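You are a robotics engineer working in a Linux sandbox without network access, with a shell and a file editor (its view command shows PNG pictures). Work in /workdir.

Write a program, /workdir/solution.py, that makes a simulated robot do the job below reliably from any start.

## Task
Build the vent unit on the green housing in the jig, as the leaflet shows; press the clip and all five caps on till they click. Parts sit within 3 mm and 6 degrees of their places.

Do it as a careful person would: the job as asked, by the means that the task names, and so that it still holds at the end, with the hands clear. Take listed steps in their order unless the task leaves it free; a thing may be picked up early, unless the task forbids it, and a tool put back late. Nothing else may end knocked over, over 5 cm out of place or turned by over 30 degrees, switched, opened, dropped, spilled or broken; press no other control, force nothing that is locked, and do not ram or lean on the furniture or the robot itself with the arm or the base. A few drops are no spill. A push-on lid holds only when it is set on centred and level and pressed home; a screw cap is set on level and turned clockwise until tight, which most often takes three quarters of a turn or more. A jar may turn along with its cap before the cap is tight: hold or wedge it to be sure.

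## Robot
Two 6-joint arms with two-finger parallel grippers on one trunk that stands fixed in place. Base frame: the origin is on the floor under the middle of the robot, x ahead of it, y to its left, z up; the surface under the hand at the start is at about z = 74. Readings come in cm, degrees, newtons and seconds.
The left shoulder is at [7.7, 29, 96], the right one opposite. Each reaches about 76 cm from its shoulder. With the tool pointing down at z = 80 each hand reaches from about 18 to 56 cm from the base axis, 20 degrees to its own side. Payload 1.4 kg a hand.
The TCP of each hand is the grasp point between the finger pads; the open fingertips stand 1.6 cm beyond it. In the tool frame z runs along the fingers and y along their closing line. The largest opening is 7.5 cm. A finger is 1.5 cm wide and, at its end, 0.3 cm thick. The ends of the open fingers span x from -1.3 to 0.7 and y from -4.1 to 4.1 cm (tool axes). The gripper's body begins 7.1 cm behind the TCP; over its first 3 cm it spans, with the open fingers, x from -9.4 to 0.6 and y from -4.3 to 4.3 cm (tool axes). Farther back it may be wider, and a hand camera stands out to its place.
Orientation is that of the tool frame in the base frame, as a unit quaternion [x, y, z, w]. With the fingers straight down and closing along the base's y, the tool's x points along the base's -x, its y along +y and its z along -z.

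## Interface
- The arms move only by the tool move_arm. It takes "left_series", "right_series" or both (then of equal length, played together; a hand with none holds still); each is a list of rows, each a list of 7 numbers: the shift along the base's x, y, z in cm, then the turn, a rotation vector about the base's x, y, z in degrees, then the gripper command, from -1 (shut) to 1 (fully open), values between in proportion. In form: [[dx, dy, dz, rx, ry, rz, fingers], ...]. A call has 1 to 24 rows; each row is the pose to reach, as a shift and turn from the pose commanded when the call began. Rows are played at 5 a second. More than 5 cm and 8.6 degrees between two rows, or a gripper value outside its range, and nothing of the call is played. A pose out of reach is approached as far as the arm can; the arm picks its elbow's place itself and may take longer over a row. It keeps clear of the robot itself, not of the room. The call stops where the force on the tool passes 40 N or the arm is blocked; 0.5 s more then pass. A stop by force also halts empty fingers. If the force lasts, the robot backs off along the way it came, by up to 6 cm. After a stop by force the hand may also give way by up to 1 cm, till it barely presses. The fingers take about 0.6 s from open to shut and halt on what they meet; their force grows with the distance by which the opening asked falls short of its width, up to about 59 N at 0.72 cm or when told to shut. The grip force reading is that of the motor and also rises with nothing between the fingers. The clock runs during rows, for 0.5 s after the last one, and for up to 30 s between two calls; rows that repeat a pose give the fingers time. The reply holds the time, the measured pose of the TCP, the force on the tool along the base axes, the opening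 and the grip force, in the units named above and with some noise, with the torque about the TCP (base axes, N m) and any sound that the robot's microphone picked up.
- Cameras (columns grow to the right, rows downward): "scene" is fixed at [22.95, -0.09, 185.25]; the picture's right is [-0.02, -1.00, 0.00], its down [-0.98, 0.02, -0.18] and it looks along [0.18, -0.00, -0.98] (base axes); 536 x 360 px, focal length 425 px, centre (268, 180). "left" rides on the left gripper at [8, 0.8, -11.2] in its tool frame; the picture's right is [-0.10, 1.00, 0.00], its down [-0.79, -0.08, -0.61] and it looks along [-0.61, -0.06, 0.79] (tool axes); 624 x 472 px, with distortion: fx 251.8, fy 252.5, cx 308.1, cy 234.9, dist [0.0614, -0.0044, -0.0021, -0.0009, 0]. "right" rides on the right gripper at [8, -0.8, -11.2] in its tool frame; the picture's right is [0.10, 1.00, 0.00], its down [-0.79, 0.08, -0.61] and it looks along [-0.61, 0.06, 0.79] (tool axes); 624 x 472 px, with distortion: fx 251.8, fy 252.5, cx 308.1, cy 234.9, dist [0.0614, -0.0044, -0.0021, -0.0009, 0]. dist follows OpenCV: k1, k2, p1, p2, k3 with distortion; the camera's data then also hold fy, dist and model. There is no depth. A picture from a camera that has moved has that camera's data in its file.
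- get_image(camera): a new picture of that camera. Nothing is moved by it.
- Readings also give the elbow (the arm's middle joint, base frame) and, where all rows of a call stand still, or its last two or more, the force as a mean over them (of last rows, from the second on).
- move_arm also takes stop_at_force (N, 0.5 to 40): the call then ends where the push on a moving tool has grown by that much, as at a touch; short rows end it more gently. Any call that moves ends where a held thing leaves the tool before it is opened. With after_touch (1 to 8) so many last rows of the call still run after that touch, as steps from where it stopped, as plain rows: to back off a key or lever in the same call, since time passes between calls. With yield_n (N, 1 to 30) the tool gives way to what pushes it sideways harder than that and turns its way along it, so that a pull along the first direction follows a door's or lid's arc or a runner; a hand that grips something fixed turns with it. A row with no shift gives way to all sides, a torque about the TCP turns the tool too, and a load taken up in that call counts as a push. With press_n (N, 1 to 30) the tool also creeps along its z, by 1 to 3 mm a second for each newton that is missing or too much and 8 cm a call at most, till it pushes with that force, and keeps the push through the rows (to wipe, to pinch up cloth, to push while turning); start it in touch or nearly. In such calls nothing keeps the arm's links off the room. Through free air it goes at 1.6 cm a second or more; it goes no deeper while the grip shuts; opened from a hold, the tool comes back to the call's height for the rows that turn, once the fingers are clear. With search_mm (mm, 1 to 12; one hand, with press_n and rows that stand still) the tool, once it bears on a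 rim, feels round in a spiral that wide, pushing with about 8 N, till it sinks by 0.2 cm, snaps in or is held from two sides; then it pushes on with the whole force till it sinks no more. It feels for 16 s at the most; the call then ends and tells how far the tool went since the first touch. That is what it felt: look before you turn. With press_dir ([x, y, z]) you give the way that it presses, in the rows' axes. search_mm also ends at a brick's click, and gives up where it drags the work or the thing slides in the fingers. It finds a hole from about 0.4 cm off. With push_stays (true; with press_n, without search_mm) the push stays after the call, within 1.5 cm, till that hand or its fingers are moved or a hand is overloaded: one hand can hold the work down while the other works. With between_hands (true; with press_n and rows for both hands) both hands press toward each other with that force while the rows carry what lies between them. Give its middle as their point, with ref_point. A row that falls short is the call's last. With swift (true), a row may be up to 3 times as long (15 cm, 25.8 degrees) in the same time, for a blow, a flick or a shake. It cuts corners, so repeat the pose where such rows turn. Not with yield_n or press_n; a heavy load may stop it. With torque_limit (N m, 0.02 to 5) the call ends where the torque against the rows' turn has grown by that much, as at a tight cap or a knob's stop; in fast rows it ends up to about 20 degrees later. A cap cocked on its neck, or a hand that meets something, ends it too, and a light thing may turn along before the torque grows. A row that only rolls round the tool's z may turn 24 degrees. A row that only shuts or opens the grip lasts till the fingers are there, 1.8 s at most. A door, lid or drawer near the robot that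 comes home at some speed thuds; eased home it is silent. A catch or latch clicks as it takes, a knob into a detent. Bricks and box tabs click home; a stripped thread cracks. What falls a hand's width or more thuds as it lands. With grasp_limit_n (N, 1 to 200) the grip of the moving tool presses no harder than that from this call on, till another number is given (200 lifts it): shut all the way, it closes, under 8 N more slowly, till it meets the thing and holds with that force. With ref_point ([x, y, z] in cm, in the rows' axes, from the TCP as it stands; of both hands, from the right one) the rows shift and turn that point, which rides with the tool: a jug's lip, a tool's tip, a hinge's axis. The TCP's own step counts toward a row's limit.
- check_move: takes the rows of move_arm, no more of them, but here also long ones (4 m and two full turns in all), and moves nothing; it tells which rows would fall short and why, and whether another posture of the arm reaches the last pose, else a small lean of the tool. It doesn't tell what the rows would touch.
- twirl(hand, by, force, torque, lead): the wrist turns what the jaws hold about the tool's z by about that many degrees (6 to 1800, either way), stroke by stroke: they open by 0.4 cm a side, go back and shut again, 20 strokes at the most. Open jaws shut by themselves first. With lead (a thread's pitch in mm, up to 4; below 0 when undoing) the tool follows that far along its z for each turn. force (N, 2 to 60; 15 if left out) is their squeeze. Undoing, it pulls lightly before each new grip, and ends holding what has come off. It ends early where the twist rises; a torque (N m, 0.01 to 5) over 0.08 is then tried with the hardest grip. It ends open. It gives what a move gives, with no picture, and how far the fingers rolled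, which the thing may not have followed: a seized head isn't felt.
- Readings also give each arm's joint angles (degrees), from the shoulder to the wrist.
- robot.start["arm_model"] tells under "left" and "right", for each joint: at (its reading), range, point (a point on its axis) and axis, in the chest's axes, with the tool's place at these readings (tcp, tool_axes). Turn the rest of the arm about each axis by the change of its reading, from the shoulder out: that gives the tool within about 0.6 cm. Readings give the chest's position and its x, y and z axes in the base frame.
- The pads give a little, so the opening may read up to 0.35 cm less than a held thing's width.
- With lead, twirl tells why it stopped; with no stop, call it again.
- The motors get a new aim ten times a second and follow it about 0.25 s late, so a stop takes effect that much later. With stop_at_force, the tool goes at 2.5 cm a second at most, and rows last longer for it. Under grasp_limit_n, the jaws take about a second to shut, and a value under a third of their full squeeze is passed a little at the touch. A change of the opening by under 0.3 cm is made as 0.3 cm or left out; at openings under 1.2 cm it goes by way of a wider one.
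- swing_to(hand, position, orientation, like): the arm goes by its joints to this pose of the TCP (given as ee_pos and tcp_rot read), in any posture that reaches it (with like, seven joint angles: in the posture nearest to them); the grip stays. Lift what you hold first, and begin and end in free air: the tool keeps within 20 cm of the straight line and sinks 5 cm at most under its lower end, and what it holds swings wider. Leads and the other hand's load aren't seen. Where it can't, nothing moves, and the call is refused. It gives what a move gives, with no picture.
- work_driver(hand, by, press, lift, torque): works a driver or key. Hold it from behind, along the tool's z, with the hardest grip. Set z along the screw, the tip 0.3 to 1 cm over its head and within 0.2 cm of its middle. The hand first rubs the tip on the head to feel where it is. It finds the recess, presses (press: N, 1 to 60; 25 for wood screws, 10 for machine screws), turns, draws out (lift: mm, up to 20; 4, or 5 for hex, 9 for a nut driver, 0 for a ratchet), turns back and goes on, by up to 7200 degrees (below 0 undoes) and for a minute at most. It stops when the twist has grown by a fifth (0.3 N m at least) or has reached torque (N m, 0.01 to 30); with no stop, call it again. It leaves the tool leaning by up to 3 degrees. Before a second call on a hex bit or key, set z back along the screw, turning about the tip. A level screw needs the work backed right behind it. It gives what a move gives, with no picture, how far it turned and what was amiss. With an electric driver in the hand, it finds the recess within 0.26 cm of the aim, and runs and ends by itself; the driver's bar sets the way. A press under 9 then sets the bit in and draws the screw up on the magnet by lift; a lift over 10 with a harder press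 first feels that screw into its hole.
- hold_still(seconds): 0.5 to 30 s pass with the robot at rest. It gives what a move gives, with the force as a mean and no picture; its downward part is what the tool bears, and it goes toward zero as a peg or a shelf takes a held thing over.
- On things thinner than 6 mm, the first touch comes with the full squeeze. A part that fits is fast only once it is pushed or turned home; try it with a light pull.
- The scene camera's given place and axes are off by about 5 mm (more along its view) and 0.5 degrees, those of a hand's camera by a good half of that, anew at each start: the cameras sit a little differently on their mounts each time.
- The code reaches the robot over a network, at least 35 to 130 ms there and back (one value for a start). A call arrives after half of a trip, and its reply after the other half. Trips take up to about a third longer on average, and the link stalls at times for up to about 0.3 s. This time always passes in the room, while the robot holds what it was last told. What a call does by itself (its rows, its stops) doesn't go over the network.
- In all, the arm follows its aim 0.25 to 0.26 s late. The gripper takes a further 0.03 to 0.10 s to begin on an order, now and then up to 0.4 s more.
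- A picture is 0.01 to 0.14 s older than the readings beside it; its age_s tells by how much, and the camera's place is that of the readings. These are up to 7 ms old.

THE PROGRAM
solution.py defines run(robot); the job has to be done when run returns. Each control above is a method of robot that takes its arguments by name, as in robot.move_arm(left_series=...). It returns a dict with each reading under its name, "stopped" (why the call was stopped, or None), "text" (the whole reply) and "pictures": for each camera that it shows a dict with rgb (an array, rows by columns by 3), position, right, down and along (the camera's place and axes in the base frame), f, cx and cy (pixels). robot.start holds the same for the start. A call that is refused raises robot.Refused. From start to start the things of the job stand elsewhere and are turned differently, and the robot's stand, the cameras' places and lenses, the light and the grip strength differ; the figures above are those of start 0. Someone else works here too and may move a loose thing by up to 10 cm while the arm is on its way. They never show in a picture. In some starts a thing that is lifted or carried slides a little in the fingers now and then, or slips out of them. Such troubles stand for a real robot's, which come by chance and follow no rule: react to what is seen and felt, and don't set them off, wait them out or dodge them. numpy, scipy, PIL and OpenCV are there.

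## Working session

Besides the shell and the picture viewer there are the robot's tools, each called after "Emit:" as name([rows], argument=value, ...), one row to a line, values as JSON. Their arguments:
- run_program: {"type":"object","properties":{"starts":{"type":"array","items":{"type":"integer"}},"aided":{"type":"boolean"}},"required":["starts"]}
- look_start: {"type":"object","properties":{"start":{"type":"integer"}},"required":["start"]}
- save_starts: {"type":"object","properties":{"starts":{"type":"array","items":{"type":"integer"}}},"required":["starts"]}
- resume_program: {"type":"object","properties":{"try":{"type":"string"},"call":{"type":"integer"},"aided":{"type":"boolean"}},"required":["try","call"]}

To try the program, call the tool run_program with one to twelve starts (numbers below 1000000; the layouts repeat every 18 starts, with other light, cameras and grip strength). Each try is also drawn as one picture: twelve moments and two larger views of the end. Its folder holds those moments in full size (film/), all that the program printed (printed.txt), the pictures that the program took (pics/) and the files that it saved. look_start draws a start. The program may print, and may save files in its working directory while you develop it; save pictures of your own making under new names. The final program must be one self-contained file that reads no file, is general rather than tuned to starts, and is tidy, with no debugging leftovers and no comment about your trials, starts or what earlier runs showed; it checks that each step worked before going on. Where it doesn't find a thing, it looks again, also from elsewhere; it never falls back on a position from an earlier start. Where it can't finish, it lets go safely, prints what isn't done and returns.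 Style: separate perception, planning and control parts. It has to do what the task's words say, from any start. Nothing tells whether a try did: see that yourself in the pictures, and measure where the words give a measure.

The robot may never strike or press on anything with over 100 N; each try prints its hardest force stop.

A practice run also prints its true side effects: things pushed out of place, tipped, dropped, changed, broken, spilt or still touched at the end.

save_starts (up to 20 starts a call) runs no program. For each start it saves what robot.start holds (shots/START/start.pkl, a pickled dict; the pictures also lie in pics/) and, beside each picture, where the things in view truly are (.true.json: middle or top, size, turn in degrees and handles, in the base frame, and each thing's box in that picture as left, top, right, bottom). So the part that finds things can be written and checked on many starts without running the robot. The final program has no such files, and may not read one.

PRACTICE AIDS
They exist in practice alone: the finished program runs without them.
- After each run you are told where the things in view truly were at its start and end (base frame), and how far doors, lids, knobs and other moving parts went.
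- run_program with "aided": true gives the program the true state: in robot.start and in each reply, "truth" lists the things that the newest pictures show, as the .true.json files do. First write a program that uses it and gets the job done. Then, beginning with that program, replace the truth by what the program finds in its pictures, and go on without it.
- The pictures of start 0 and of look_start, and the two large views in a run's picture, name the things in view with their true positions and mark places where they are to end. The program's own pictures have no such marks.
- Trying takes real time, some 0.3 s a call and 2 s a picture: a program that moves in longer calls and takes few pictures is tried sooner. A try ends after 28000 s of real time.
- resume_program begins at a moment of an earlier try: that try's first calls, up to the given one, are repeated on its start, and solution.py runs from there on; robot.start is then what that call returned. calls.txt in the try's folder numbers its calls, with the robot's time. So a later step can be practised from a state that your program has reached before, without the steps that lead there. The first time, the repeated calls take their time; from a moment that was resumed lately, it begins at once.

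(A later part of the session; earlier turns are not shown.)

Emit:
run_program(starts=[2], aided=true)

```text
start 2: the program ran to its end; ended at 364 s after 240 calls; force stops 1, the hardest at 40 N; side effects: vt wheel is still touched; picture: runs/015_start2/film.png
truly, at the start (base frame, cm): brass bush middle [35.5, 2.5, 75.2], turned 115.0 degrees; fan wheel middle [48.2, -4.7, 75.1], turned -178.0 degrees; pleated filter middle [50.8, 48.0, 76.9], turned 0.0 degrees; rubber damper middle [40.8, -17.5, 74.6], turned 46.0 degrees; pleated filter middle [50.8, 43.5, 76.9], turned 0.0 degrees; rubber damper middle [26.3, -15.0, 74.6], turned -62.0 degrees; pleated filter middle [50.8, 39.0, 76.9], turned 0.0 degrees; rubber damper middle [39.2, -27.7, 74.6], turned -15.0 degrees; pleated filter middle [50.8, 34.5, 76.9], turned 0.0 degrees; rubber damper middle [29.3, -3.1, 74.6], turned -69.0 degrees; slotted vent cover middle [34.4, 43.1, 75.0], turned -40.0 degrees; spindle clip middle [57.5, 15.6, 74.5], turned 48.0 degrees; corner cap middle [55.6, -34.7, 74.7], turned 149.0 degrees; corner cap middle [48.4, -28.2, 74.7], turned 64.0 degrees; corner cap middle [29.2, 2.4, 74.7], turned -79.0 degrees; corner cap middle [53.5, -21.3, 74.7], turned 142.0 degrees
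truly, at the end (base frame, cm): brass bush middle [41.8, 15.2, 76.4], turned 155.0 degrees; fan wheel middle [42.8, 14.8, 79.4], turned -155.0 degrees; pleated filter middle [50.8, 48.0, 76.9], turned 0.0 degrees; rubber damper middle [40.8, -17.5, 74.6], turned 46.0 degrees; pleated filter middle [50.8, 43.5, 76.9], turned 0.0 degrees; rubber damper middle [26.3, -15.0, 74.6], turned -62.0 degrees; pleated filter middle [50.8, 39.0, 76.9], turned 0.0 degrees; rubber damper middle [39.2, -27.7, 74.6], turned -15.0 degrees; pleated filter middle [50.8, 34.5, 76.9], turned 0.0 degrees; rubber damper middle [29.3, -3.1, 74.6], turned -69.0 degrees; slotted vent cover middle [34.4, 43.1, 75.0], turned -40.0 degrees; spindle clip middle [57.5, 15.6, 74.5], turned 48.0 degrees; corner cap middle [55.6, -34.7, 74.7], turned 149.0 degrees; corner cap middle [48.4, -28.2, 74.7], turned 64.0 degrees; corner cap middle [53.5, -21.3, 74.7], turned 142.0 degrees; dust cap middle [35.2, -12.4, 74.7], turned 28.0 degrees
Traceback (most recent call last):
  File "solution.py", line 1759, in run
    for seat in SEATS[first:LAST+1]: job.fill(seat)
                                     ~~~~~~~~^^^^^^
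  File "solution.py", line 1732, in fill
    note('=== seat', k); return _fill(self, seat)
                                ~~~~~^^^^^^^^^^^^
  File "solution.py", line 1671, in fill
    return self.put(transfer.arm, seat, transfer.place)
           ~~~~~~~~^^^^^^^^^^^^^^^^^^^^^^^^^^^^^^^^^^^^
  File "solution.py", line 1648, in put
    raise Trouble("the %s won't go on" % seat.kind.name)
<run_path>.Trouble: the fan wheel won't go on
```

```bash
cd /workdir; cut -c1-230 runs/015_start2/notes.txt
```

```text
[c36 p16 t64] missing []
[c36 p16 t64] === seat 0
[c36 p16 t64] brass bush cost 1.5 [ -6.33 -12.81] -> [0.   0.   1.18]
[c38 p17 t90]   measure 0.91 [-0.09 -0.4   0.09]
[c43 p17 t96]   table True 0.21
[c44 p18 t96]   measure 0.99 [ 0.02  0.16 -0.  ]
[c46 p18 t100]   take left lean 0 err [ 0.01 -0.06 -0.13] open 1.10
[c48 p19 t103]   load 0.86 59 [ 0.04  0.    0.11 -0.16 -2.34 -0.01] moved [ 0.09 -0.03  0.11] anchor True [0.09 0.04 0.  ]
[c55 p20 t109]   load 0.80 60 [ 0.04  0.01  0.12 -0.1  -2.65 -0.01] moved [0.01 0.   0.  ] anchor True [-0.02 -0.04  0.01]
[c63 p20 t116]   gate True [-0.03  0.02  4.25  0.02 -0.25  0.  ]
[c67 p20 t119]   entry True [-0.03 -0.01  3.73  0.07 -0.03 -0.01]
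[c75 p20 t127]   down False [ 0.03 -0.03  1.16 -0.02 -0.35 -0.02]
[c79 p21 t132]   fitted 0.91 [ 0.01  0.    0.04  0.05  0.75 -0.  ]
[c79 p21 t132] === seat 1
[c79 p21 t132] fan wheel cost 2.2 [  6.48 -19.75] -> [0.   0.   1.43]
[c81 p22 t137]   measure 0.96 [ 0.04 -0.56  0.1 ]
[c83 p23 t139]   measure 0.95 [-0.01 -0.12  0.1 ]
[c89 p23 t148]   take left lean 14 err [ 0.37 -0.08  0.45] open 2.28
[c92 p24 t155]   load 0.18 171 [0. 0. 0. 0. 0. 0.] moved [0. 0. 0.] anchor True [-0.03  0.03  0.01]
[c99 p25 t160]   load 0.15 171 [0. 0. 0. 0. 0. 0.] moved [0. 0. 0.] anchor True [-0.01 -0.01 -0.02]
[c109 p25 t169]   gate True [ 0.06  0.    3.87 -0.12 -0.03  0.1 ]
[c118 p25 t176]   entry False [ 0.08 -0.07  3.3  -0.16 -0.17 -0.01]
[c118 p25 t176]   down False [ 0.08 -0.07  3.3  -0.16 -0.17 -0.01]
[c119 p25 t193]     reply move_arm the left tool went since the first touch: [0.06, 0.03, 0.01]
[c120 p25 t194]   search [ 0.28 -0.11  3.37 -1.74 -2.7  -0.41]
[c127 p25 t202]     reply move_arm stops so far: 1, the hardest at 40 N | stopped in row 2 (left hand): the force on the tool passed its limit at 40 N (the readings are from after the stop); the commanded pose is now the measured 
[c128 p25 t203]     reply swing_to stops so far: 1, the hardest at 40 N
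[c128 p25 t203]   down [ 0.32 -0.13  3.27 -1.61 -2.81 -0.7 ]
[c130 p26 t205]     reply move_arm stops so far: 1, the hardest at 40 N
[c131 p26 t206]     reply move_arm stops so far: 1, the hardest at 40 N
[c132 p26 t206]     reply move_arm stops so far: 1, the hardest at 40 N
[c133 p26 t207]     reply move_arm stops so far: 1, the hardest at 40 N
[c134 p26 t208]     reply move_arm stops so far: 1, the hardest at 40 N
[c135 p26 t209]     reply move_arm stops so far: 1, the hardest at 40 N
[c136 p27 t209]   load 0.18 173 [0. 0. 0. 0. 0. 0.] moved [0. 0. 0.] anchor True [0.05 0.11 0.01]
[c137 p27 t210]     reply move_arm stops so far: 1, the hardest at 40 N
[c138 p27 t211]     reply move_arm stops so far: 1, the hardest at 40 N
[c139 p27 t212]     reply move_arm stops so far: 1, the hardest at 40 N
[c140 p27 t213]     reply move_arm stops so far: 1, the hardest at 40 N
[c141 p27 t213]     reply move_arm stops so far: 1, the hardest at 40 N
[c142 p27 t214]     reply move_arm stops so far: 1, the hardest at 40 N
[c143 p27 t215]     reply move_arm stops so far: 1, the hardest at 40 N
[c144 p27 t216]     reply move_arm stops so far: 1, the hardest at 40 N
[c145 p27 t216]     reply move_arm stops so far: 1, the hardest at 40 N
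[c146 p27 t217]     reply move_arm stops so far: 1, the hardest at 40 N
[c147 p27 t218]     reply move_arm stops so far: 1, the hardest at 40 N
[c147 p27 t218]   gate True [ 0.11  0.    3.82 -0.38 -0.11 -0.01]
[c148 p27 t219]     reply move_arm stops so far: 1, the hardest at 40 N
[c149 p27 t220]     reply move_arm stops so far: 1, the hardest at 40 N
[c150 p27 t220]     reply move_arm stops so far: 1, the hardest at 40 N
[c151 p27 t221]     reply move_arm stops so far: 1, the hardest at 40 N
[c152 p27 t222]     reply move_arm stops so far: 1, the hardest at 40 N
[c152 p27 t222]   entry True [ 0.05  0.05  3.22 -0.42 -0.27  0.01]
[c153 p27 t223]     reply move_arm stops so far: 1, the hardest at 40 N
[c154 p27 t224]     reply move_arm stops so far: 1, the hardest at 40 N
[c154 p27 t224]   down False [-0.21  0.04  2.53 -0.26  0.09 -0.02]
[c155 p27 t241]     reply move_arm the left tool went since the first touch: [0.02, 0.0, 0.0] | stops so far: 1, the hardest at 40 N
[c156 p27 t242]     reply swing_to stops so far: 1, the hardest at 40 N
[c156 p27 t242]   search [-0.19  0.12  2.66  0.11  0.73 -0.06]
[c157 p27 t243]     reply move_arm stops so far: 1, the hardest at 40 N
[c158 p27 t244]     reply move_arm stops so far: 1, the hardest at 40 N
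[c159 p27 t245]     reply move_arm stops so far: 1, the hardest at 40 N
[c159 p27 t245]   down [-0.2   0.1   2.48  0.11  0.69 -0.08]
[c161 p28 t247]     reply move_arm stops so far: 1, the hardest at 40 N
[c162 p28 t248]     reply move_arm stops so far: 1, the hardest at 40 N
[c163 p28 t249]     reply move_arm stops so far: 1, the hardest at 40 N
[c164 p28 t250]     reply move_arm stops so far: 1, the hardest at 40 N
[c165 p28 t250]     reply move_arm stops so far: 1, the hardest at 40 N
[c166 p28 t251]     reply move_arm stops so far: 1, the hardest at 40 N
[c167 p29 t251]   load 0.16 171 [0. 0. 0. 0. 0. 0.] moved [0. 0. 0.] anchor True [0.02 0.03 0.  ]
[c168 p29 t252]     reply move_arm stops so far: 1, the hardest at 40 N
[c169 p29 t253]     reply move_arm stops so far: 1, the hardest at 40 N
[c170 p29 t254]     reply move_arm stops so far: 1, the hardest at 40 N
[c171 p29 t255]     reply move_arm stops so far: 1, the hardest at 40 N
[c171 p29 t255]   gate True [-0.06 -0.01  3.73 -0.16 -0.12 -0.  ]
[c172 p29 t256]     reply move_arm stops so far: 1, the hardest at 40 N
[c173 p29 t256]     reply move_arm stops so far: 1, the hardest at 40 N
[c174 p29 t257]     reply move_arm stops so far: 1, the hardest at 40 N
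[c175 p29 t258]     reply move_arm stops so far: 1, the hardest at 40 N
[c175 p29 t258]   entry True [-0.09 -0.06  3.16 -0.15 -0.05 -0.05]
[c176 p29 t259]     reply move_arm stops so far: 1, the hardest at 40 N
[c177 p29 t260]     reply move_arm stops so far: 1, the hardest at 40 N
[c177 p29 t260]   down False [-0.18  0.07  2.53  0.04  0.21  0.02]
[c178 p29 t277]     reply move_arm the left tool went since the first touch: [0.02, 0.0, 0.0] | stops so far: 1, the hardest at 40 N
[c179 p29 t278]     reply swing_to stops so far: 1, the hardest at 40 N
[c179 p29 t278]   search [-0.2   0.09  2.68  0.51  0.74 -0.26]
[c180 p29 t279]     reply move_arm stops so far: 1, the hardest at 40 N
[c181 p29 t280]     reply move_arm stops so far: 1, the hardest at 40 N
[c182 p29 t281]     reply move_arm stops so far: 1, the hardest at 40 N
[c182 p29 t281]   down [-0.21  0.01  2.47  0.48  0.7  -0.33]
[c184 p30 t283]     reply move_arm stops so far: 1, the hardest at 40 N
[c185 p30 t284]     reply move_arm stops so far: 1, the hardest at 40 N
[c186 p30 t285]     reply move_arm stops so far: 1, the hardest at 40 N
[c187 p30 t286]     reply move_arm stops so far: 1, the hardest at 40 N
[c188 p30 t287]     reply move_arm stops so far: 1, the hardest at 40 N
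[c189 p30 t288]     reply move_arm stops so far: 1, the hardest at 40 N
[c190 p31 t288]   load 0.17 170 [0. 0. 0. 0. 0. 0.] moved [0. 0. 0.] anchor True [-0.07 -0.14 -0.  ]
[c191 p31 t289]     reply move_arm stops so far: 1, the hardest at 40 N
[c192 p31 t290]     reply move_arm stops so far: 1, the hardest at 40 N
[c193 p31 t290]     reply move_arm stops so far: 1, the hardest at 40 N
[c194 p31 t291]     reply move_arm stops so far: 1, the hardest at 40 N
[c195 p31 t292]     reply move_arm stops so far: 1, the hardest at 40 N
[c196 p31 t293]     reply move_arm stops so far: 1, the hardest at 40 N
[c196 p31 t293]   gate True [-0.    0.07  3.78  0.   -0.26  0.08]
[c197 p31 t294]     reply move_arm stops so far: 1, the hardest at 40 N
[c198 p31 t294]     reply move_arm stops so far: 1, the hardest at 40 N
[c199 p31 t295]     reply move_arm stops so far: 1, the hardest at 40 N
[c199 p31 t295]   entry True [-0.11  0.1   3.25  0.05 -0.08  0.08]
[c200 p31 t296]     reply move_arm stops so far: 1, the hardest at 40 N
[c201 p31 t297]     reply move_arm stops so far: 1, the hardest at 40 N
[c201 p31 t297]   down False [-0.18  0.11  2.56  0.07  0.01  0.08]
[c202 p31 t314]     reply move_arm the left tool went since the first touch: [0.02, -0.01, 0.0] | stops so far: 1, the hardest at 40 N
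[c203 p31 t315]     reply swing_to stops so far: 1, the hardest at 40 N
[c203 p31 t315]   search [-0.22  0.07  2.67  0.16  0.64 -0.4 ]
[c204 p31 t316]     reply move_arm stops so far: 1, the hardest at 40 N
[c205 p31 t317]     reply move_arm stops so far: 1, the hardest at 40 N
[c206 p31 t318]     reply move_arm stops so far: 1, the hardest at 40 N
[c206 p31 t318]   down [-0.19  0.12  2.49  0.13  0.63 -0.29]
[c208 p32 t320]     reply move_arm stops so far: 1, the hardest at 40 N
[c209 p32 t321]     reply move_arm stops so far: 1, the hardest at 40 N
[c210 p32 t322]     reply move_arm stops so far: 1, the hardest at 40 N
[c211 p32 t323]     reply move_arm stops so far: 1, the hardest at 40 N
[c212 p32 t324]     reply move_arm stops so far: 1, the hardest at 40 N
[c213 p32 t324]     reply move_arm stops so far: 1, the hardest at 40 N
[c214 p33 t324]   load 0.17 171 [0. 0. 0. 0. 0. 0.] moved [0. 0. 0.] anchor True [ 0.07  0.11 -0.01]
[c215 p33 t326]     reply move_arm stops so far: 1, the hardest at 40 N
[c216 p33 t326]     reply move_arm stops so far: 1, the hardest at 40 N
[c217 p33 t327]     reply move_arm stops so far: 1, the hardest at 40 N
[c218 p33 t328]     reply move_arm stops so far: 1, the hardest at 40 N
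[c219 p33 t329]     reply move_arm stops so far: 1, the hardest at 40 N
[c220 p33 t330]     reply move_arm stops so far: 1, the hardest at 40 N
[c221 p33 t330]     reply move_arm stops so far: 1, the hardest at 40 N
[c222 p33 t331]     reply move_arm stops so far: 1, the hardest at 40 N
[c223 p33 t332]     reply move_arm stops so far: 1, the hardest at 40 N
[c224 p33 t333]     reply move_arm stops so far: 1, the hardest at 40 N
[c224 p33 t333]   gate True [-0.01 -0.06  3.69 -0.1  -0.13 -0.1 ]
[c225 p33 t334]     reply move_arm stops so far: 1, the hardest at 40 N
[c226 p33 t334]     reply move_arm stops so far: 1, the hardest at 40 N
[c227 p33 t335]     reply move_arm stops so far: 1, the hardest at 40 N
[c228 p33 t336]     reply move_arm stops so far: 1, the hardest at 40 N
[c229 p33 t337]     reply move_arm stops so far: 1, the hardest at 40 N
[c229 p33 t337]   entry True [ 0.07 -0.16  3.28 -0.21 -0.33 -0.09]
[c230 p33 t338]     reply move_arm stops so far: 1, the hardest at 40 N
[c231 p33 t339]     reply move_arm stops so far: 1, the hardest at 40 N
[c232 p33 t340]     reply move_arm stops so far: 1, the hardest at 40 N
[c233 p33 t341]     reply move_arm stops so far: 1, the hardest at 40 N
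[c233 p33 t341]   down False [ 0.18 -0.08  2.89 -0.21 -0.43 -0.05]
[c234 p33 t358]     reply move_arm the left tool went since the first touch: [0.08, -0.02, 0.04] | stops so far: 1, the hardest at 40 N
[c235 p33 t359]     reply swing_to stops so far: 1, the hardest at 40 N
[c235 p33 t359]   search [ 0.46 -0.2   3.34 -1.91 -4.48  0.88]
[c236 p33 t360]     reply move_arm stops so far: 1, the hardest at 40 N
[c237 p33 t361]     reply move_arm stops so far: 1, the hardest at 40 N
[c238 p33 t363]     reply move_arm stops so far: 1, the hardest at 40 N
[c239 p33 t364]     reply move_arm stops so far: 1, the hardest at 40 N
[c239 p33 t364]   down [ 0.51 -0.29  2.92 -2.   -4.75  0.88]
[c240 p34 t364] Traceback (most recent call last):
  File "solution.py", line 1759, in run
    for seat in SEATS[first:LAST+1]: job.fill(seat)
                                     ~~~~~~~~^^^^^^
  File "solution.py", line 1732, in fill
    note('=== seat', k); return _fill(self, seat)
                                ~~~~~^^^^^^^^^^^^
  File "solution.py", line 1671, in fill
    return self.put(transfer.arm, seat, transfer.place)
           ~~~~~~~~^^^^^^^^^^^^^^^^^^^^^^^^^^^^^^^^^^^^
  File "solution.py", line 1648, in put
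    raise Trouble("the %s won't go on" % seat.kind.name)
<run_path>.Trouble: the fan wheel won't go on

[c240 p34 t364] cpu 35
```

```bash
cd /workdir && ls && wc -l src/*.py && cat src/a_geom.py src/b_shapes.py
```

```text
ba.py
ba0.py
bp.py
build.py
cal.pkl
cams.pkl
col.py
col2.py
devlog.py
dv.py
em.py
em2.py
em3.py
exlib.py
ff.py
fr.py
hs.py
kin.py
lib.py
mk.py
mont.py
obs.pkl
old
pics
runs
rv.py
shots
solution.py
src
start0
t1.py
t10.py
t11.py
t12.py
t13.py
t14.py
t15.py
t16.py
t17.py
t18.py
t19.py
t2.py
t3.py
t4.py
t5.py
t6.py
t7.py
t8.py
t9.py
v
x_body.py
x_cam.py
x_dip.py
x_fric.py
x_fric2.py
x_job.py
x_survey.py
x_tr.py
  246 src/a_geom.py
  189 src/b_shapes.py
  233 src/c_vision.py
  241 src/c_wfind.py
  128 src/d_kinematics.py
  220 src/e_plan.py
  150 src/f_control.py
  266 src/g_job.py
 1673 total
"""Builds the vent unit on the housing in the jig with a two-armed robot.

Lengths are in cm and angles in degrees.  Poses are 4 x 4 matrices.  The file has these parts:
geometry, shapes of the things, perception, planning, control, and the job itself.
"""
import itertools
from collections import namedtuple
from functools import cached_property, lru_cache
from operator import attrgetter

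import cv2
import numpy as np
from scipy.linalg import block_diag
from scipy.ndimage import gaussian_filter1d, map_coordinates, maximum_filter1d
from scipy.spatial import ConvexHull
from scipy.spatial.transform import Rotation

# ======================================================================================
# Geometry
# ======================================================================================

UP = np.array([0.0, 0.0, 1.0])


def unit(v):
    v = np.asarray(v, float)
    return v / np.maximum(np.linalg.norm(v, axis=-1, keepdims=True), 1e-12)


def turn(rotvec):
    """Rotation matrix of a rotation vector in degrees."""
    return cv2.Rodrigues(np.radians(np.asarray(rotvec, float)))[0]


def turn_of(matrix):
    """Rotation vector, in degrees, of a rotation matrix."""
    return Rotation.from_matrix(matrix[:3, :3]).as_rotvec(degrees=True)


def pose(place=(0, 0, 0), axes=None):
    T = np.eye(4)
    T[:3, 3] = place
    if axes is not None:
        T[:3, :3] = axes
    return T


def flat_pose(place, yaw=0.0):
    return pose(place, turn([0, 0, yaw]))


def inverse(T):
    return pose(-T[:3, :3].T @ T[:3, 3], T[:3, :3].T)


def apply(T, points):
    """Many points moved by one pose, or one point moved by many poses."""
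    return np.asarray(points, float) @ np.swapaxes(T[..., :3, :3], -1, -2) + T[..., :3, 3]


def shifted(T, shift):
    return pose(T[:3, 3] + shift, T[:3, :3])


def nudged(T, step):
    """T moved by a step of six numbers (shift, turn) in its own axes."""
    return T @ pose(step[:3], turn(step[3:]))


def step_between(A, B):
    """The step for which nudged(A, step) is B."""
    D = inverse(A) @ B
    return np.r_[D[:3, 3], turn_of(D)]


def heading_of(vector):
    return np.degrees(np.arctan2(vector[..., 1], vector[..., 0]))


def yaw_of(T):
    return heading_of(T[:3, 0])


def tilt_of(T):
    return np.degrees(np.arccos(np.clip(T[2, 2], -1, 1)))


def wrap(angle, period=360.0):
    return (angle + period / 2) % period - period / 2


class Block:
    """A convex solid with flat faces."""

    def __init__(self, corners, stuff):
        self.stuff = stuff
        self.corners = np.asarray(corners, float)
        hull = ConvexHull(self.corners)
        planes = hull.equations
        first = np.argmax(planes[:, :3] @ planes[:, :3].T > 0.99999, axis=1)
        self.planes = planes[np.unique(first)]
        edges = {}
        for k, (triangle, others) in enumerate(zip(hull.simplices, hull.neighbors)):
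            for corner, other in zip(triangle, others):
                if first[k] != first[other]:
                    edges[tuple(sorted(set(triangle) - {corner}))] = (planes[k, :3], planes[other, :3])
        self.edges = [(self.corners[a], self.corners[b], faces) for (a, b), faces in sorted(edges.items())]


def box(x, y, z, stuff, yaw=0):
    return Block(np.array(list(itertools.product(x, y, z))) @ turn([0, 0, yaw]).T, stuff)


Drum = namedtuple("Drum", "x y radius bottom top stuff")


class Shape:
    """A rigid thing made of blocks and upright drums, with points along its edges.

    A solid whose stuff is ANY only hides what is behind it.
    """

    def __init__(self, solids, spacing=0.25):
        self.solids = solids
        self.blocks = [s for s in solids if isinstance(s, Block)]
        self.drums = [s for s in solids if isinstance(s, Drum)]
        self.stuff = np.array([s.stuff for s in self.blocks + self.drums])
        most = max([len(b.planes) for b in self.blocks], default=1)
        self.planes = np.array([np.resize(b.planes, (most, 4)) for b in self.blocks], np.float32)
        self.rounds = np.array([d[:5] for d in self.drums], float).reshape(-1, 5)
        self.spacing = spacing
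        rows = []
        for block in self.blocks:
            for a, b, faces in block.edges:
                rows += [np.r_[a + t * (b - a), unit(b - a), faces[0], faces[1]]
                         for t in self._fractions(np.linalg.norm(b - a))]
        for drum in self.drums:
            for angle in 2 * np.pi * self._fractions(max(2 * np.pi * drum.radius, 12 * spacing)):
                out = np.array([np.cos(angle), np.sin(angle), 0])
                for z, end in ((drum.bottom, -UP), (drum.top, UP)):
                    if end[2] > 0 or drum.top - drum.bottom > 0.1:
                        rows.append(np.r_[drum.radius * out + [drum.x, drum.y, z], -out[1], out[0], 0, out, end])
        self.rows = np.array(rows)
        corners = [b.corners for b in self.blocks]
        corners += [[(x - r, y - r, bottom), (x + r, y + r, top)] for x, y, r, bottom, top in self.rounds]
        self.low, self.high = np.vstack(corners).min(0), np.vstack(corners).max(0)

    def _fractions(self, length):
        count = int(length / self.spacing + 0.37)
        return (np.arange(count) + 0.5) / max(count, 1)

    def outline(self, eye):
        """Points on the edges and outlines that face the eye, and the directions of these edges."""
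        sight = eye - self.rows[:, :3]
        facing = ((sight * self.rows[:, 6:9]).sum(1) > 0) | ((sight * self.rows[:, 9:]).sum(1) > 0)
        points, ways = [self.rows[:, :3]], [self.rows[:, 3:6]]
        for x, y, radius, bottom, top in self.rounds:
            heights = bottom + (top - bottom) * self._fractions(top - bottom)
            toward = np.arctan2(eye[1] - y, eye[0] - x)
            spread = np.arccos(min(radius / np.hypot(eye[0] - x, eye[1] - y), 1.0))
            for angle in (toward - spread, toward + spread):
                foot = [x + radius * np.cos(angle), y + radius * np.sin(angle), 0]
                points.append(foot + heights[:, None] * UP)
                ways.append(np.tile(UP, (len(heights), 1)))
        points, ways = np.vstack(points), np.vstack(ways)
        return points, ways, np.r_[facing, np.ones(len(points) - len(facing), bool)]

    def cast(self, eye, rays):
        """For each ray: how far it goes to this shape, what stuff it meets and the normal there."""
        depth, stuff, normal = np.full(len(rays), np.inf), np.zeros(len(rays), int), np.zeros((len(rays), 3))
        with np.errstate(divide="ignore", invalid="ignore"):
            ends = (np.array([self.low, self.high]) - eye)[:, None] / rays
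            near = np.flatnonzero(ends.min(0).max(1) <= ends.max(0).min(1))
            if not len(near):
                return depth, stuff, normal
            rays = rays[near]
            hits = [hit(eye, rays) for hit, solids in ((self._hit_blocks, self.blocks), (self._hit_drums, self.drums))
                    if solids]
        reach, normals = np.hstack([h[0] for h in hits]), np.hstack([h[1] for h in hits])
        each, first = np.arange(len(rays)), reach.argmin(1)
        depth[near], stuff[near], normal[near] = reach[each, first], self.stuff[first], normals[each, first]
        return depth, stuff, normal

    def _hit_blocks(self, eye, rays):
        normals = self.planes[..., :3]
        slope = np.einsum("bpk,rk->prb", normals, rays.astype(np.float32), optimize=True)
        t = -(normals @ eye + self.planes[..., 3]).T[:, None].astype(np.float32) / slope
        entries = np.where(slope < 0, t, -np.inf)
        enter, leave = entries.max(0), np.where(slope >= 0, t, np.inf).min(0)
        reach = np.where((enter < leave) & (enter > 0), enter, np.inf)
        return reach, normals[np.arange(len(normals)), entries.argmax(0)]

    def _hit_drums(self, eye, rays):
        x, y, radius, bottom, top = self.rounds.T
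        ox, oy, dx, dy, dz = eye[0] - x, eye[1] - y, rays[:, :1], rays[:, 1:2], rays[:, 2:]
        a, b = dx * dx + dy * dy, ox * dx + oy * dy
        root = np.sqrt(b * b - a * (ox * ox + oy * oy - radius * radius))
        t_low, t_high = (bottom - eye[2]) / dz, (top - eye[2]) / dz
        wall, lid = (-b - root) / a, np.minimum(t_low, t_high)
        enter, leave = np.maximum(wall, lid), np.minimum((-b + root) / a, np.maximum(t_low, t_high))
        reach = np.where((enter < leave) & (enter > 0), enter, np.inf)
        side = np.stack([(ox + wall * dx) / radius, (oy + wall * dy) / radius, 0 * wall], -1)
        return reach, np.where((wall > lid)[..., None], side, -np.sign(dz)[..., None] * UP)


def cast(things, eye, rays):
    """Casts rays at (shape, pose) pairs: depth, stuff, normal and the index of what each ray meets."""
    depth, stuff = np.full(len(rays), 1e4), np.zeros(len(rays), int)
    normal, index = np.zeros((len(rays), 3)), np.full(len(rays), -1)
    for k, (shape, T) in enumerate(things):
        d, s, n = shape.cast(apply(inverse(T), eye), rays @ T[:3, :3])
        first = d < depth
        depth[first], stuff[first], normal[first], index[first] = d[first], s[first], n[first] @ T[:3, :3].T, k
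    return depth, stuff, normal, index


class Lens:
    """Maps between points in a camera's axes and its pixels."""

    def __init__(self, data):
        self.height, self.width = data["rgb"].shape[:2]
        self.focal = np.array([data["f"], data.get("fy", data["f"])], float)
        self.centre = np.array([data["cx"], data["cy"]], float) - 0.5
        self.k1, self.k2, self.p1, self.p2, self.k3 = data.get("dist", np.zeros(5))

    def _distort(self, xy):
        x, y = xy[..., 0], xy[..., 1]
        r2 = np.minimum(x * x + y * y, 4.0)
        gain = 1 + r2 * (self.k1 + r2 * (self.k2 + r2 * self.k3))
        return np.stack([x * gain + 2 * self.p1 * x * y + self.p2 * (r2 + 2 * x * x),
                         y * gain + 2 * self.p2 * x * y + self.p1 * (r2 + 2 * y * y)], -1)

    def project(self, points):
        return self._distort(points[..., :2] / np.maximum(points[..., 2:], 0.01)) * self.focal + self.centre

    def rays(self, pixels):
        wanted = (np.asarray(pixels, float) - self.centre) / self.focal
        xy = wanted.copy()
        for _ in range(8):
            xy += 0.85 * (wanted - self._distort(xy))
        return unit(np.concatenate([xy, np.ones_like(xy[..., :1])], -1))

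    def shows(self, pixels, margin=0):
        return np.all((pixels >= margin) & (pixels <= np.array([self.width, self.height]) - 1 - margin), -1)


# ======================================================================================
# Shapes of the things.  Each stands on z = 0 of its own axes.
# ======================================================================================

ANY, TABLE, GREEN, METAL, DARK, SLATE, WHITE, YELLOW, BRASS, ORANGE, BLUE, PLEATS, STEEL, HOLE = range(14)
QUARTERS = (0, 90, 180, 270)

PLATE, FLOOR, POST_TOP, PIN_TOP, SPINDLE_TOP = 9.445, 1.18, 3.61, 6.0, 4.3
PIN_PLACES = [(x, y) for x in (5.6, -5.6) for y in (-5.6, 5.6)]
SLOT_DISTANCE = 6.3
RACK_TOP, RACK_SLOTS = 1.2, (-6.75, -2.25, 2.25, 6.75)


def square(half, bottom, top, stuff):
    return box((-half, half), (-half, half), (bottom, top), stuff)


def jig_solids():
    solids = [square(PLATE, 0, 0.8, METAL), square(7, 0.8, 1.16, GREEN), Drum(0, 0, 0.3, 1.16, 4.25, STEEL)]
    solids += [Drum(x, y, 0.29, POST_TOP, 5.93, GREEN) for x, y in PIN_PLACES]
    for yaw in QUARTERS:
        solids.append(box((4.26, 7), (4.26, 7), (1.16, POST_TOP), GREEN, yaw))
        for side in (-1, 1):
            solids.append(box((7.07, 8.06), (side * 4.04, side * 6.59), (0.8, 1.99), DARK, yaw))
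            solids += [box(rib, (side * 3.7, side * 4.26), (1.16, POST_TOP), GREEN, yaw)
                       for rib in ((5.71, 5.93), (6.67, 7))]
    return solids


def rack_solids():
    rails = [box((-2.5, 2.5), (y + side * 0.35, y + side * 0.69), (1.12, 2.3), DARK)
             for y in RACK_SLOTS for side in (-1, 1)]
    return rails + [box((-3.5, 3.5), (-8.88, 8.88), (0, 1.12), DARK)]


def hole(x, y, radius, height):
    return Drum(x, y, radius, height, height + 0.005, HOLE)


def stack(stuff, *steps):
    """Drums on top of each other, each given by its radius and its top."""
    bottoms = [0] + [top for _, top in steps]
    return [Drum(0, 0, radius, bottom, top, stuff) for (radius, top), bottom in zip(steps, bottoms)]


def cover_solids():
    corners = [(sx * x, sy * y, z) for sx in (-1, 1) for sy in (-1, 1) for x, y in ((7, 6.66), (6.66, 7))
               for z in (0, 0.26)]
    return ([Block(corners, GREEN), Drum(0, 0, 1.3, 0.26, 2.06, GREEN), hole(0, 0, 0.89, 2.06)]
            + [hole(x, y, 0.375, 0.26) for x, y in PIN_PLACES])


class Kind:
    """A kind of part: its shape, and how it is held.

    width is the size between the fingers, tips the height of the fingertips over its underside, squeeze the
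    grip in newtons, period the turn after which it looks the same (0 if it is round), and clicks tells whether
    it has to be pressed on.
    """

    def __init__(self, name, count, stuff, solids, width, tips, squeeze, period=0, clicks=False):
        self.name, self.count, self.stuff = name, count, stuff
        self.width, self.tips, self.squeeze, self.period, self.clicks = width, tips, squeeze, period, clicks
        self.shape = Shape(solids, 0.25 if period else 0.15)
        self.radius, self.height = self.shape.high[0], self.shape.high[2]
        self.small = self.radius < 2


BUSH = Kind("brass bush", 1, BRASS, stack(BRASS, (1.0, 0.26), (0.59, 2.48)) + [hole(0, 0, 0.32, 2.48)],
            width=1.2, tips=1.1, squeeze=30)
FAN = Kind("fan wheel", 1, SLATE,
           stack(SLATE, (4.2, 0.19), (1.19, 2.18)) + [hole(0, 0, 0.64, 2.18), Drum(0, 0, 3.9, 0.3, 1.0, ANY)],
           width=2.4, tips=0.9, squeeze=30)
CLIP = Kind("spindle clip", 1, YELLOW, stack(YELLOW, (0.9, 0.8), (0.78, 0.93)),
            width=1.8, tips=0.25, squeeze=35, clicks=True)
FILTER = Kind("filter", 4, BLUE,
              [box((-4.2, 4.2), (-0.25, 0.25), (0, 3.5), BLUE), box((-3.7, 3.7), (-0.255, 0.255), (0.6, 3.09), PLEATS)],
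              width=0.5, tips=2.0, squeeze=25, period=180)
DAMPER = Kind("rubber damper", 4, DARK, stack(DARK, (0.9, 1.2)) + [hole(0, 0, 0.42, 1.2)],
              width=1.8, tips=0.3, squeeze=12)
COVER = Kind("cover", 1, GREEN, cover_solids(), width=2.6, tips=0.7, squeeze=40, period=90)
CAP = Kind("corner cap", 4, WHITE, stack(WHITE, (0.8, 1.22), (0.68, 1.37)),
           width=1.6, tips=0.5, squeeze=35, clicks=True)
DUST_CAP = Kind("dust cap", 1, ORANGE, stack(ORANGE, (1.7, 1.33), (1.58, 1.47)),
                width=3.4, tips=0.4, squeeze=35, clicks=True)
KINDS = (BUSH, FAN, CLIP, FILTER, DAMPER, COVER, CAP, DUST_CAP)

# Where a part goes, and the height of its underside when it first meets what guides it there.
Seat = namedtuple("Seat", "kind pose entry")
SEATS = ([Seat(BUSH, pose([0, 0, FLOOR]), SPINDLE_TOP), Seat(FAN, pose([0, 0, 1.43]), 3.66),
          Seat(CLIP, pose([0, 0, 3.7]), SPINDLE_TOP)]
         + [Seat(FILTER, flat_pose([0, 0, 0], yaw) @ pose([0, SLOT_DISTANCE, FLOOR]), POST_TOP)
            for yaw in (-90, 180, 0, 90)]
         + [Seat(DAMPER, pose([x, y, POST_TOP]), PIN_TOP) for x, y in PIN_PLACES]
         + [Seat(COVER, pose([0, 0, 4.81]), PIN_TOP)]
         + [Seat(CAP, pose([x, y, 5.07]), PIN_TOP) for x, y in PIN_PLACES]
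         + [Seat(DUST_CAP, pose([0, 0, 5.7]), 6.87)])

JIG = Shape(jig_solids())
RACK = Shape(rack_solids())
TABLE_TOP = Shape([square(200, -2, -1, TABLE)], 100)

# Sections through a finger in the tool's axes: z, front x, back x, inner y and outer y.
FINGER_SECTIONS = ((1.6, 0.54, -0.67, 0.0, 0.28), (-0.87, 0.48, -2.63, 0.0, 0.76), (-2.8, 0.52, -4.78, 0.2, 1.49),
                   (-4.3, 0.52, -6.1, 0.2, 2.13), (-5.15, 0.52, -9.3, 0.2, 2.45))
TIP, TIP_FRONT = FINGER_SECTIONS[0][:2]
WIDEST = 7.5
CAMERA_BODY = Block([(x, y, z) for y in (-2, 2) for x, z in
                     ((8.85, -10.55), (10.1, -12.3), (8.45, -13.6), (0, -12.6), (0, -11.5))], ANY)


def hand_shape(opening):
    return _hand_shape(round(opening * 50) / 50)


@lru_cache(maxsize=None)
def _hand_shape(opening):
    solids = []
    for side in (-1, 1):
        rings = [[(x, side * (opening / 2 + y), z) for x in (front, back) for y in (inner, outer)]
                 for z, front, back, inner, outer in FINGER_SECTIONS]
        solids += [Block(a + b, SLATE) for a, b in zip(rings, rings[1:])]
    half = max(4.5, opening / 2 + 2.7)
    body = [box((-9.5, 0.8), (-half, half), (-9.5, -5.0), ANY), box((-8, 0.5), (-4, 4), (-20, -9.5), ANY)]
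    return Shape(solids + body, 0.2)


class Part:
    """One part, and where it is believed to be."""

    def __init__(self, kind, place, score=0.0):
        self.kind, self.pose, self.score = kind, place, score

    def thing(self):
        return self.kind.shape, self.pose


class Load(Part):
    """A part in a hand; its pose is in the tool's axes.

    The hinge lies between the pads, with its y along the closing line and its z up the part.  The slip is the
    step about the hinge by which the part has moved since it was taken.
    """

    def __init__(self, kind, held):
        super().__init__(kind, held)
        up = held[:3, 2]
        ahead = unit(np.cross([0, 1, 0], up))
        self.hinge = pose([0, 0, TIP - 0.4], np.array([ahead, np.cross(up, ahead), up]).T)
        self.taken, self.slip = held, np.zeros(6)

    def move_hinge(self, moved):
        self.slip, self.pose = step_between(self.hinge, moved), moved @ inverse(self.hinge) @ self.taken


class Bench:
    """All that is known of the things, in the jig's axes, whose origin is on the table under the spindle."""

    def __init__(self):
        self.loose, self.fitted = [], []
        self.rack = None
        self.walls, self.off_table = np.zeros((0, 3)), np.zeros((0, 2))

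    def is_table(self, point, radius):
        return np.linalg.norm(self.off_table - point[:2], axis=1).min(initial=np.inf) > radius

    def is_open_table(self, point):
        """Whether a point is over the table, and over neither the jig nor the rack."""
        on_rack = self.rack is not None and np.all(np.abs(apply(inverse(self.rack), point))[:2] < RACK.high[:2] + 0.4)
        return np.abs(point[:2]).max() > PLATE + 0.4 and not on_rack

    def unit_things(self, without=None):
        return [(JIG, np.eye(4))] + [part.thing() for part in self.fitted if part is not without]

    def table_things(self, without=None):
        things = [part.thing() for part in self.loose if part is not without]
        return things + ([] if self.rack is None else [(RACK, self.rack)])

    def things(self, without=None):
        return self.unit_things(without) + self.table_things(without)

    def loose_of(self, kind):
        return [part for part in self.loose if part.kind is kind]

    def missing(self):
        known = [part.kind for part in self.loose + self.fitted]
        return [kind for kind in KINDS if known.count(kind) < kind.count]
```

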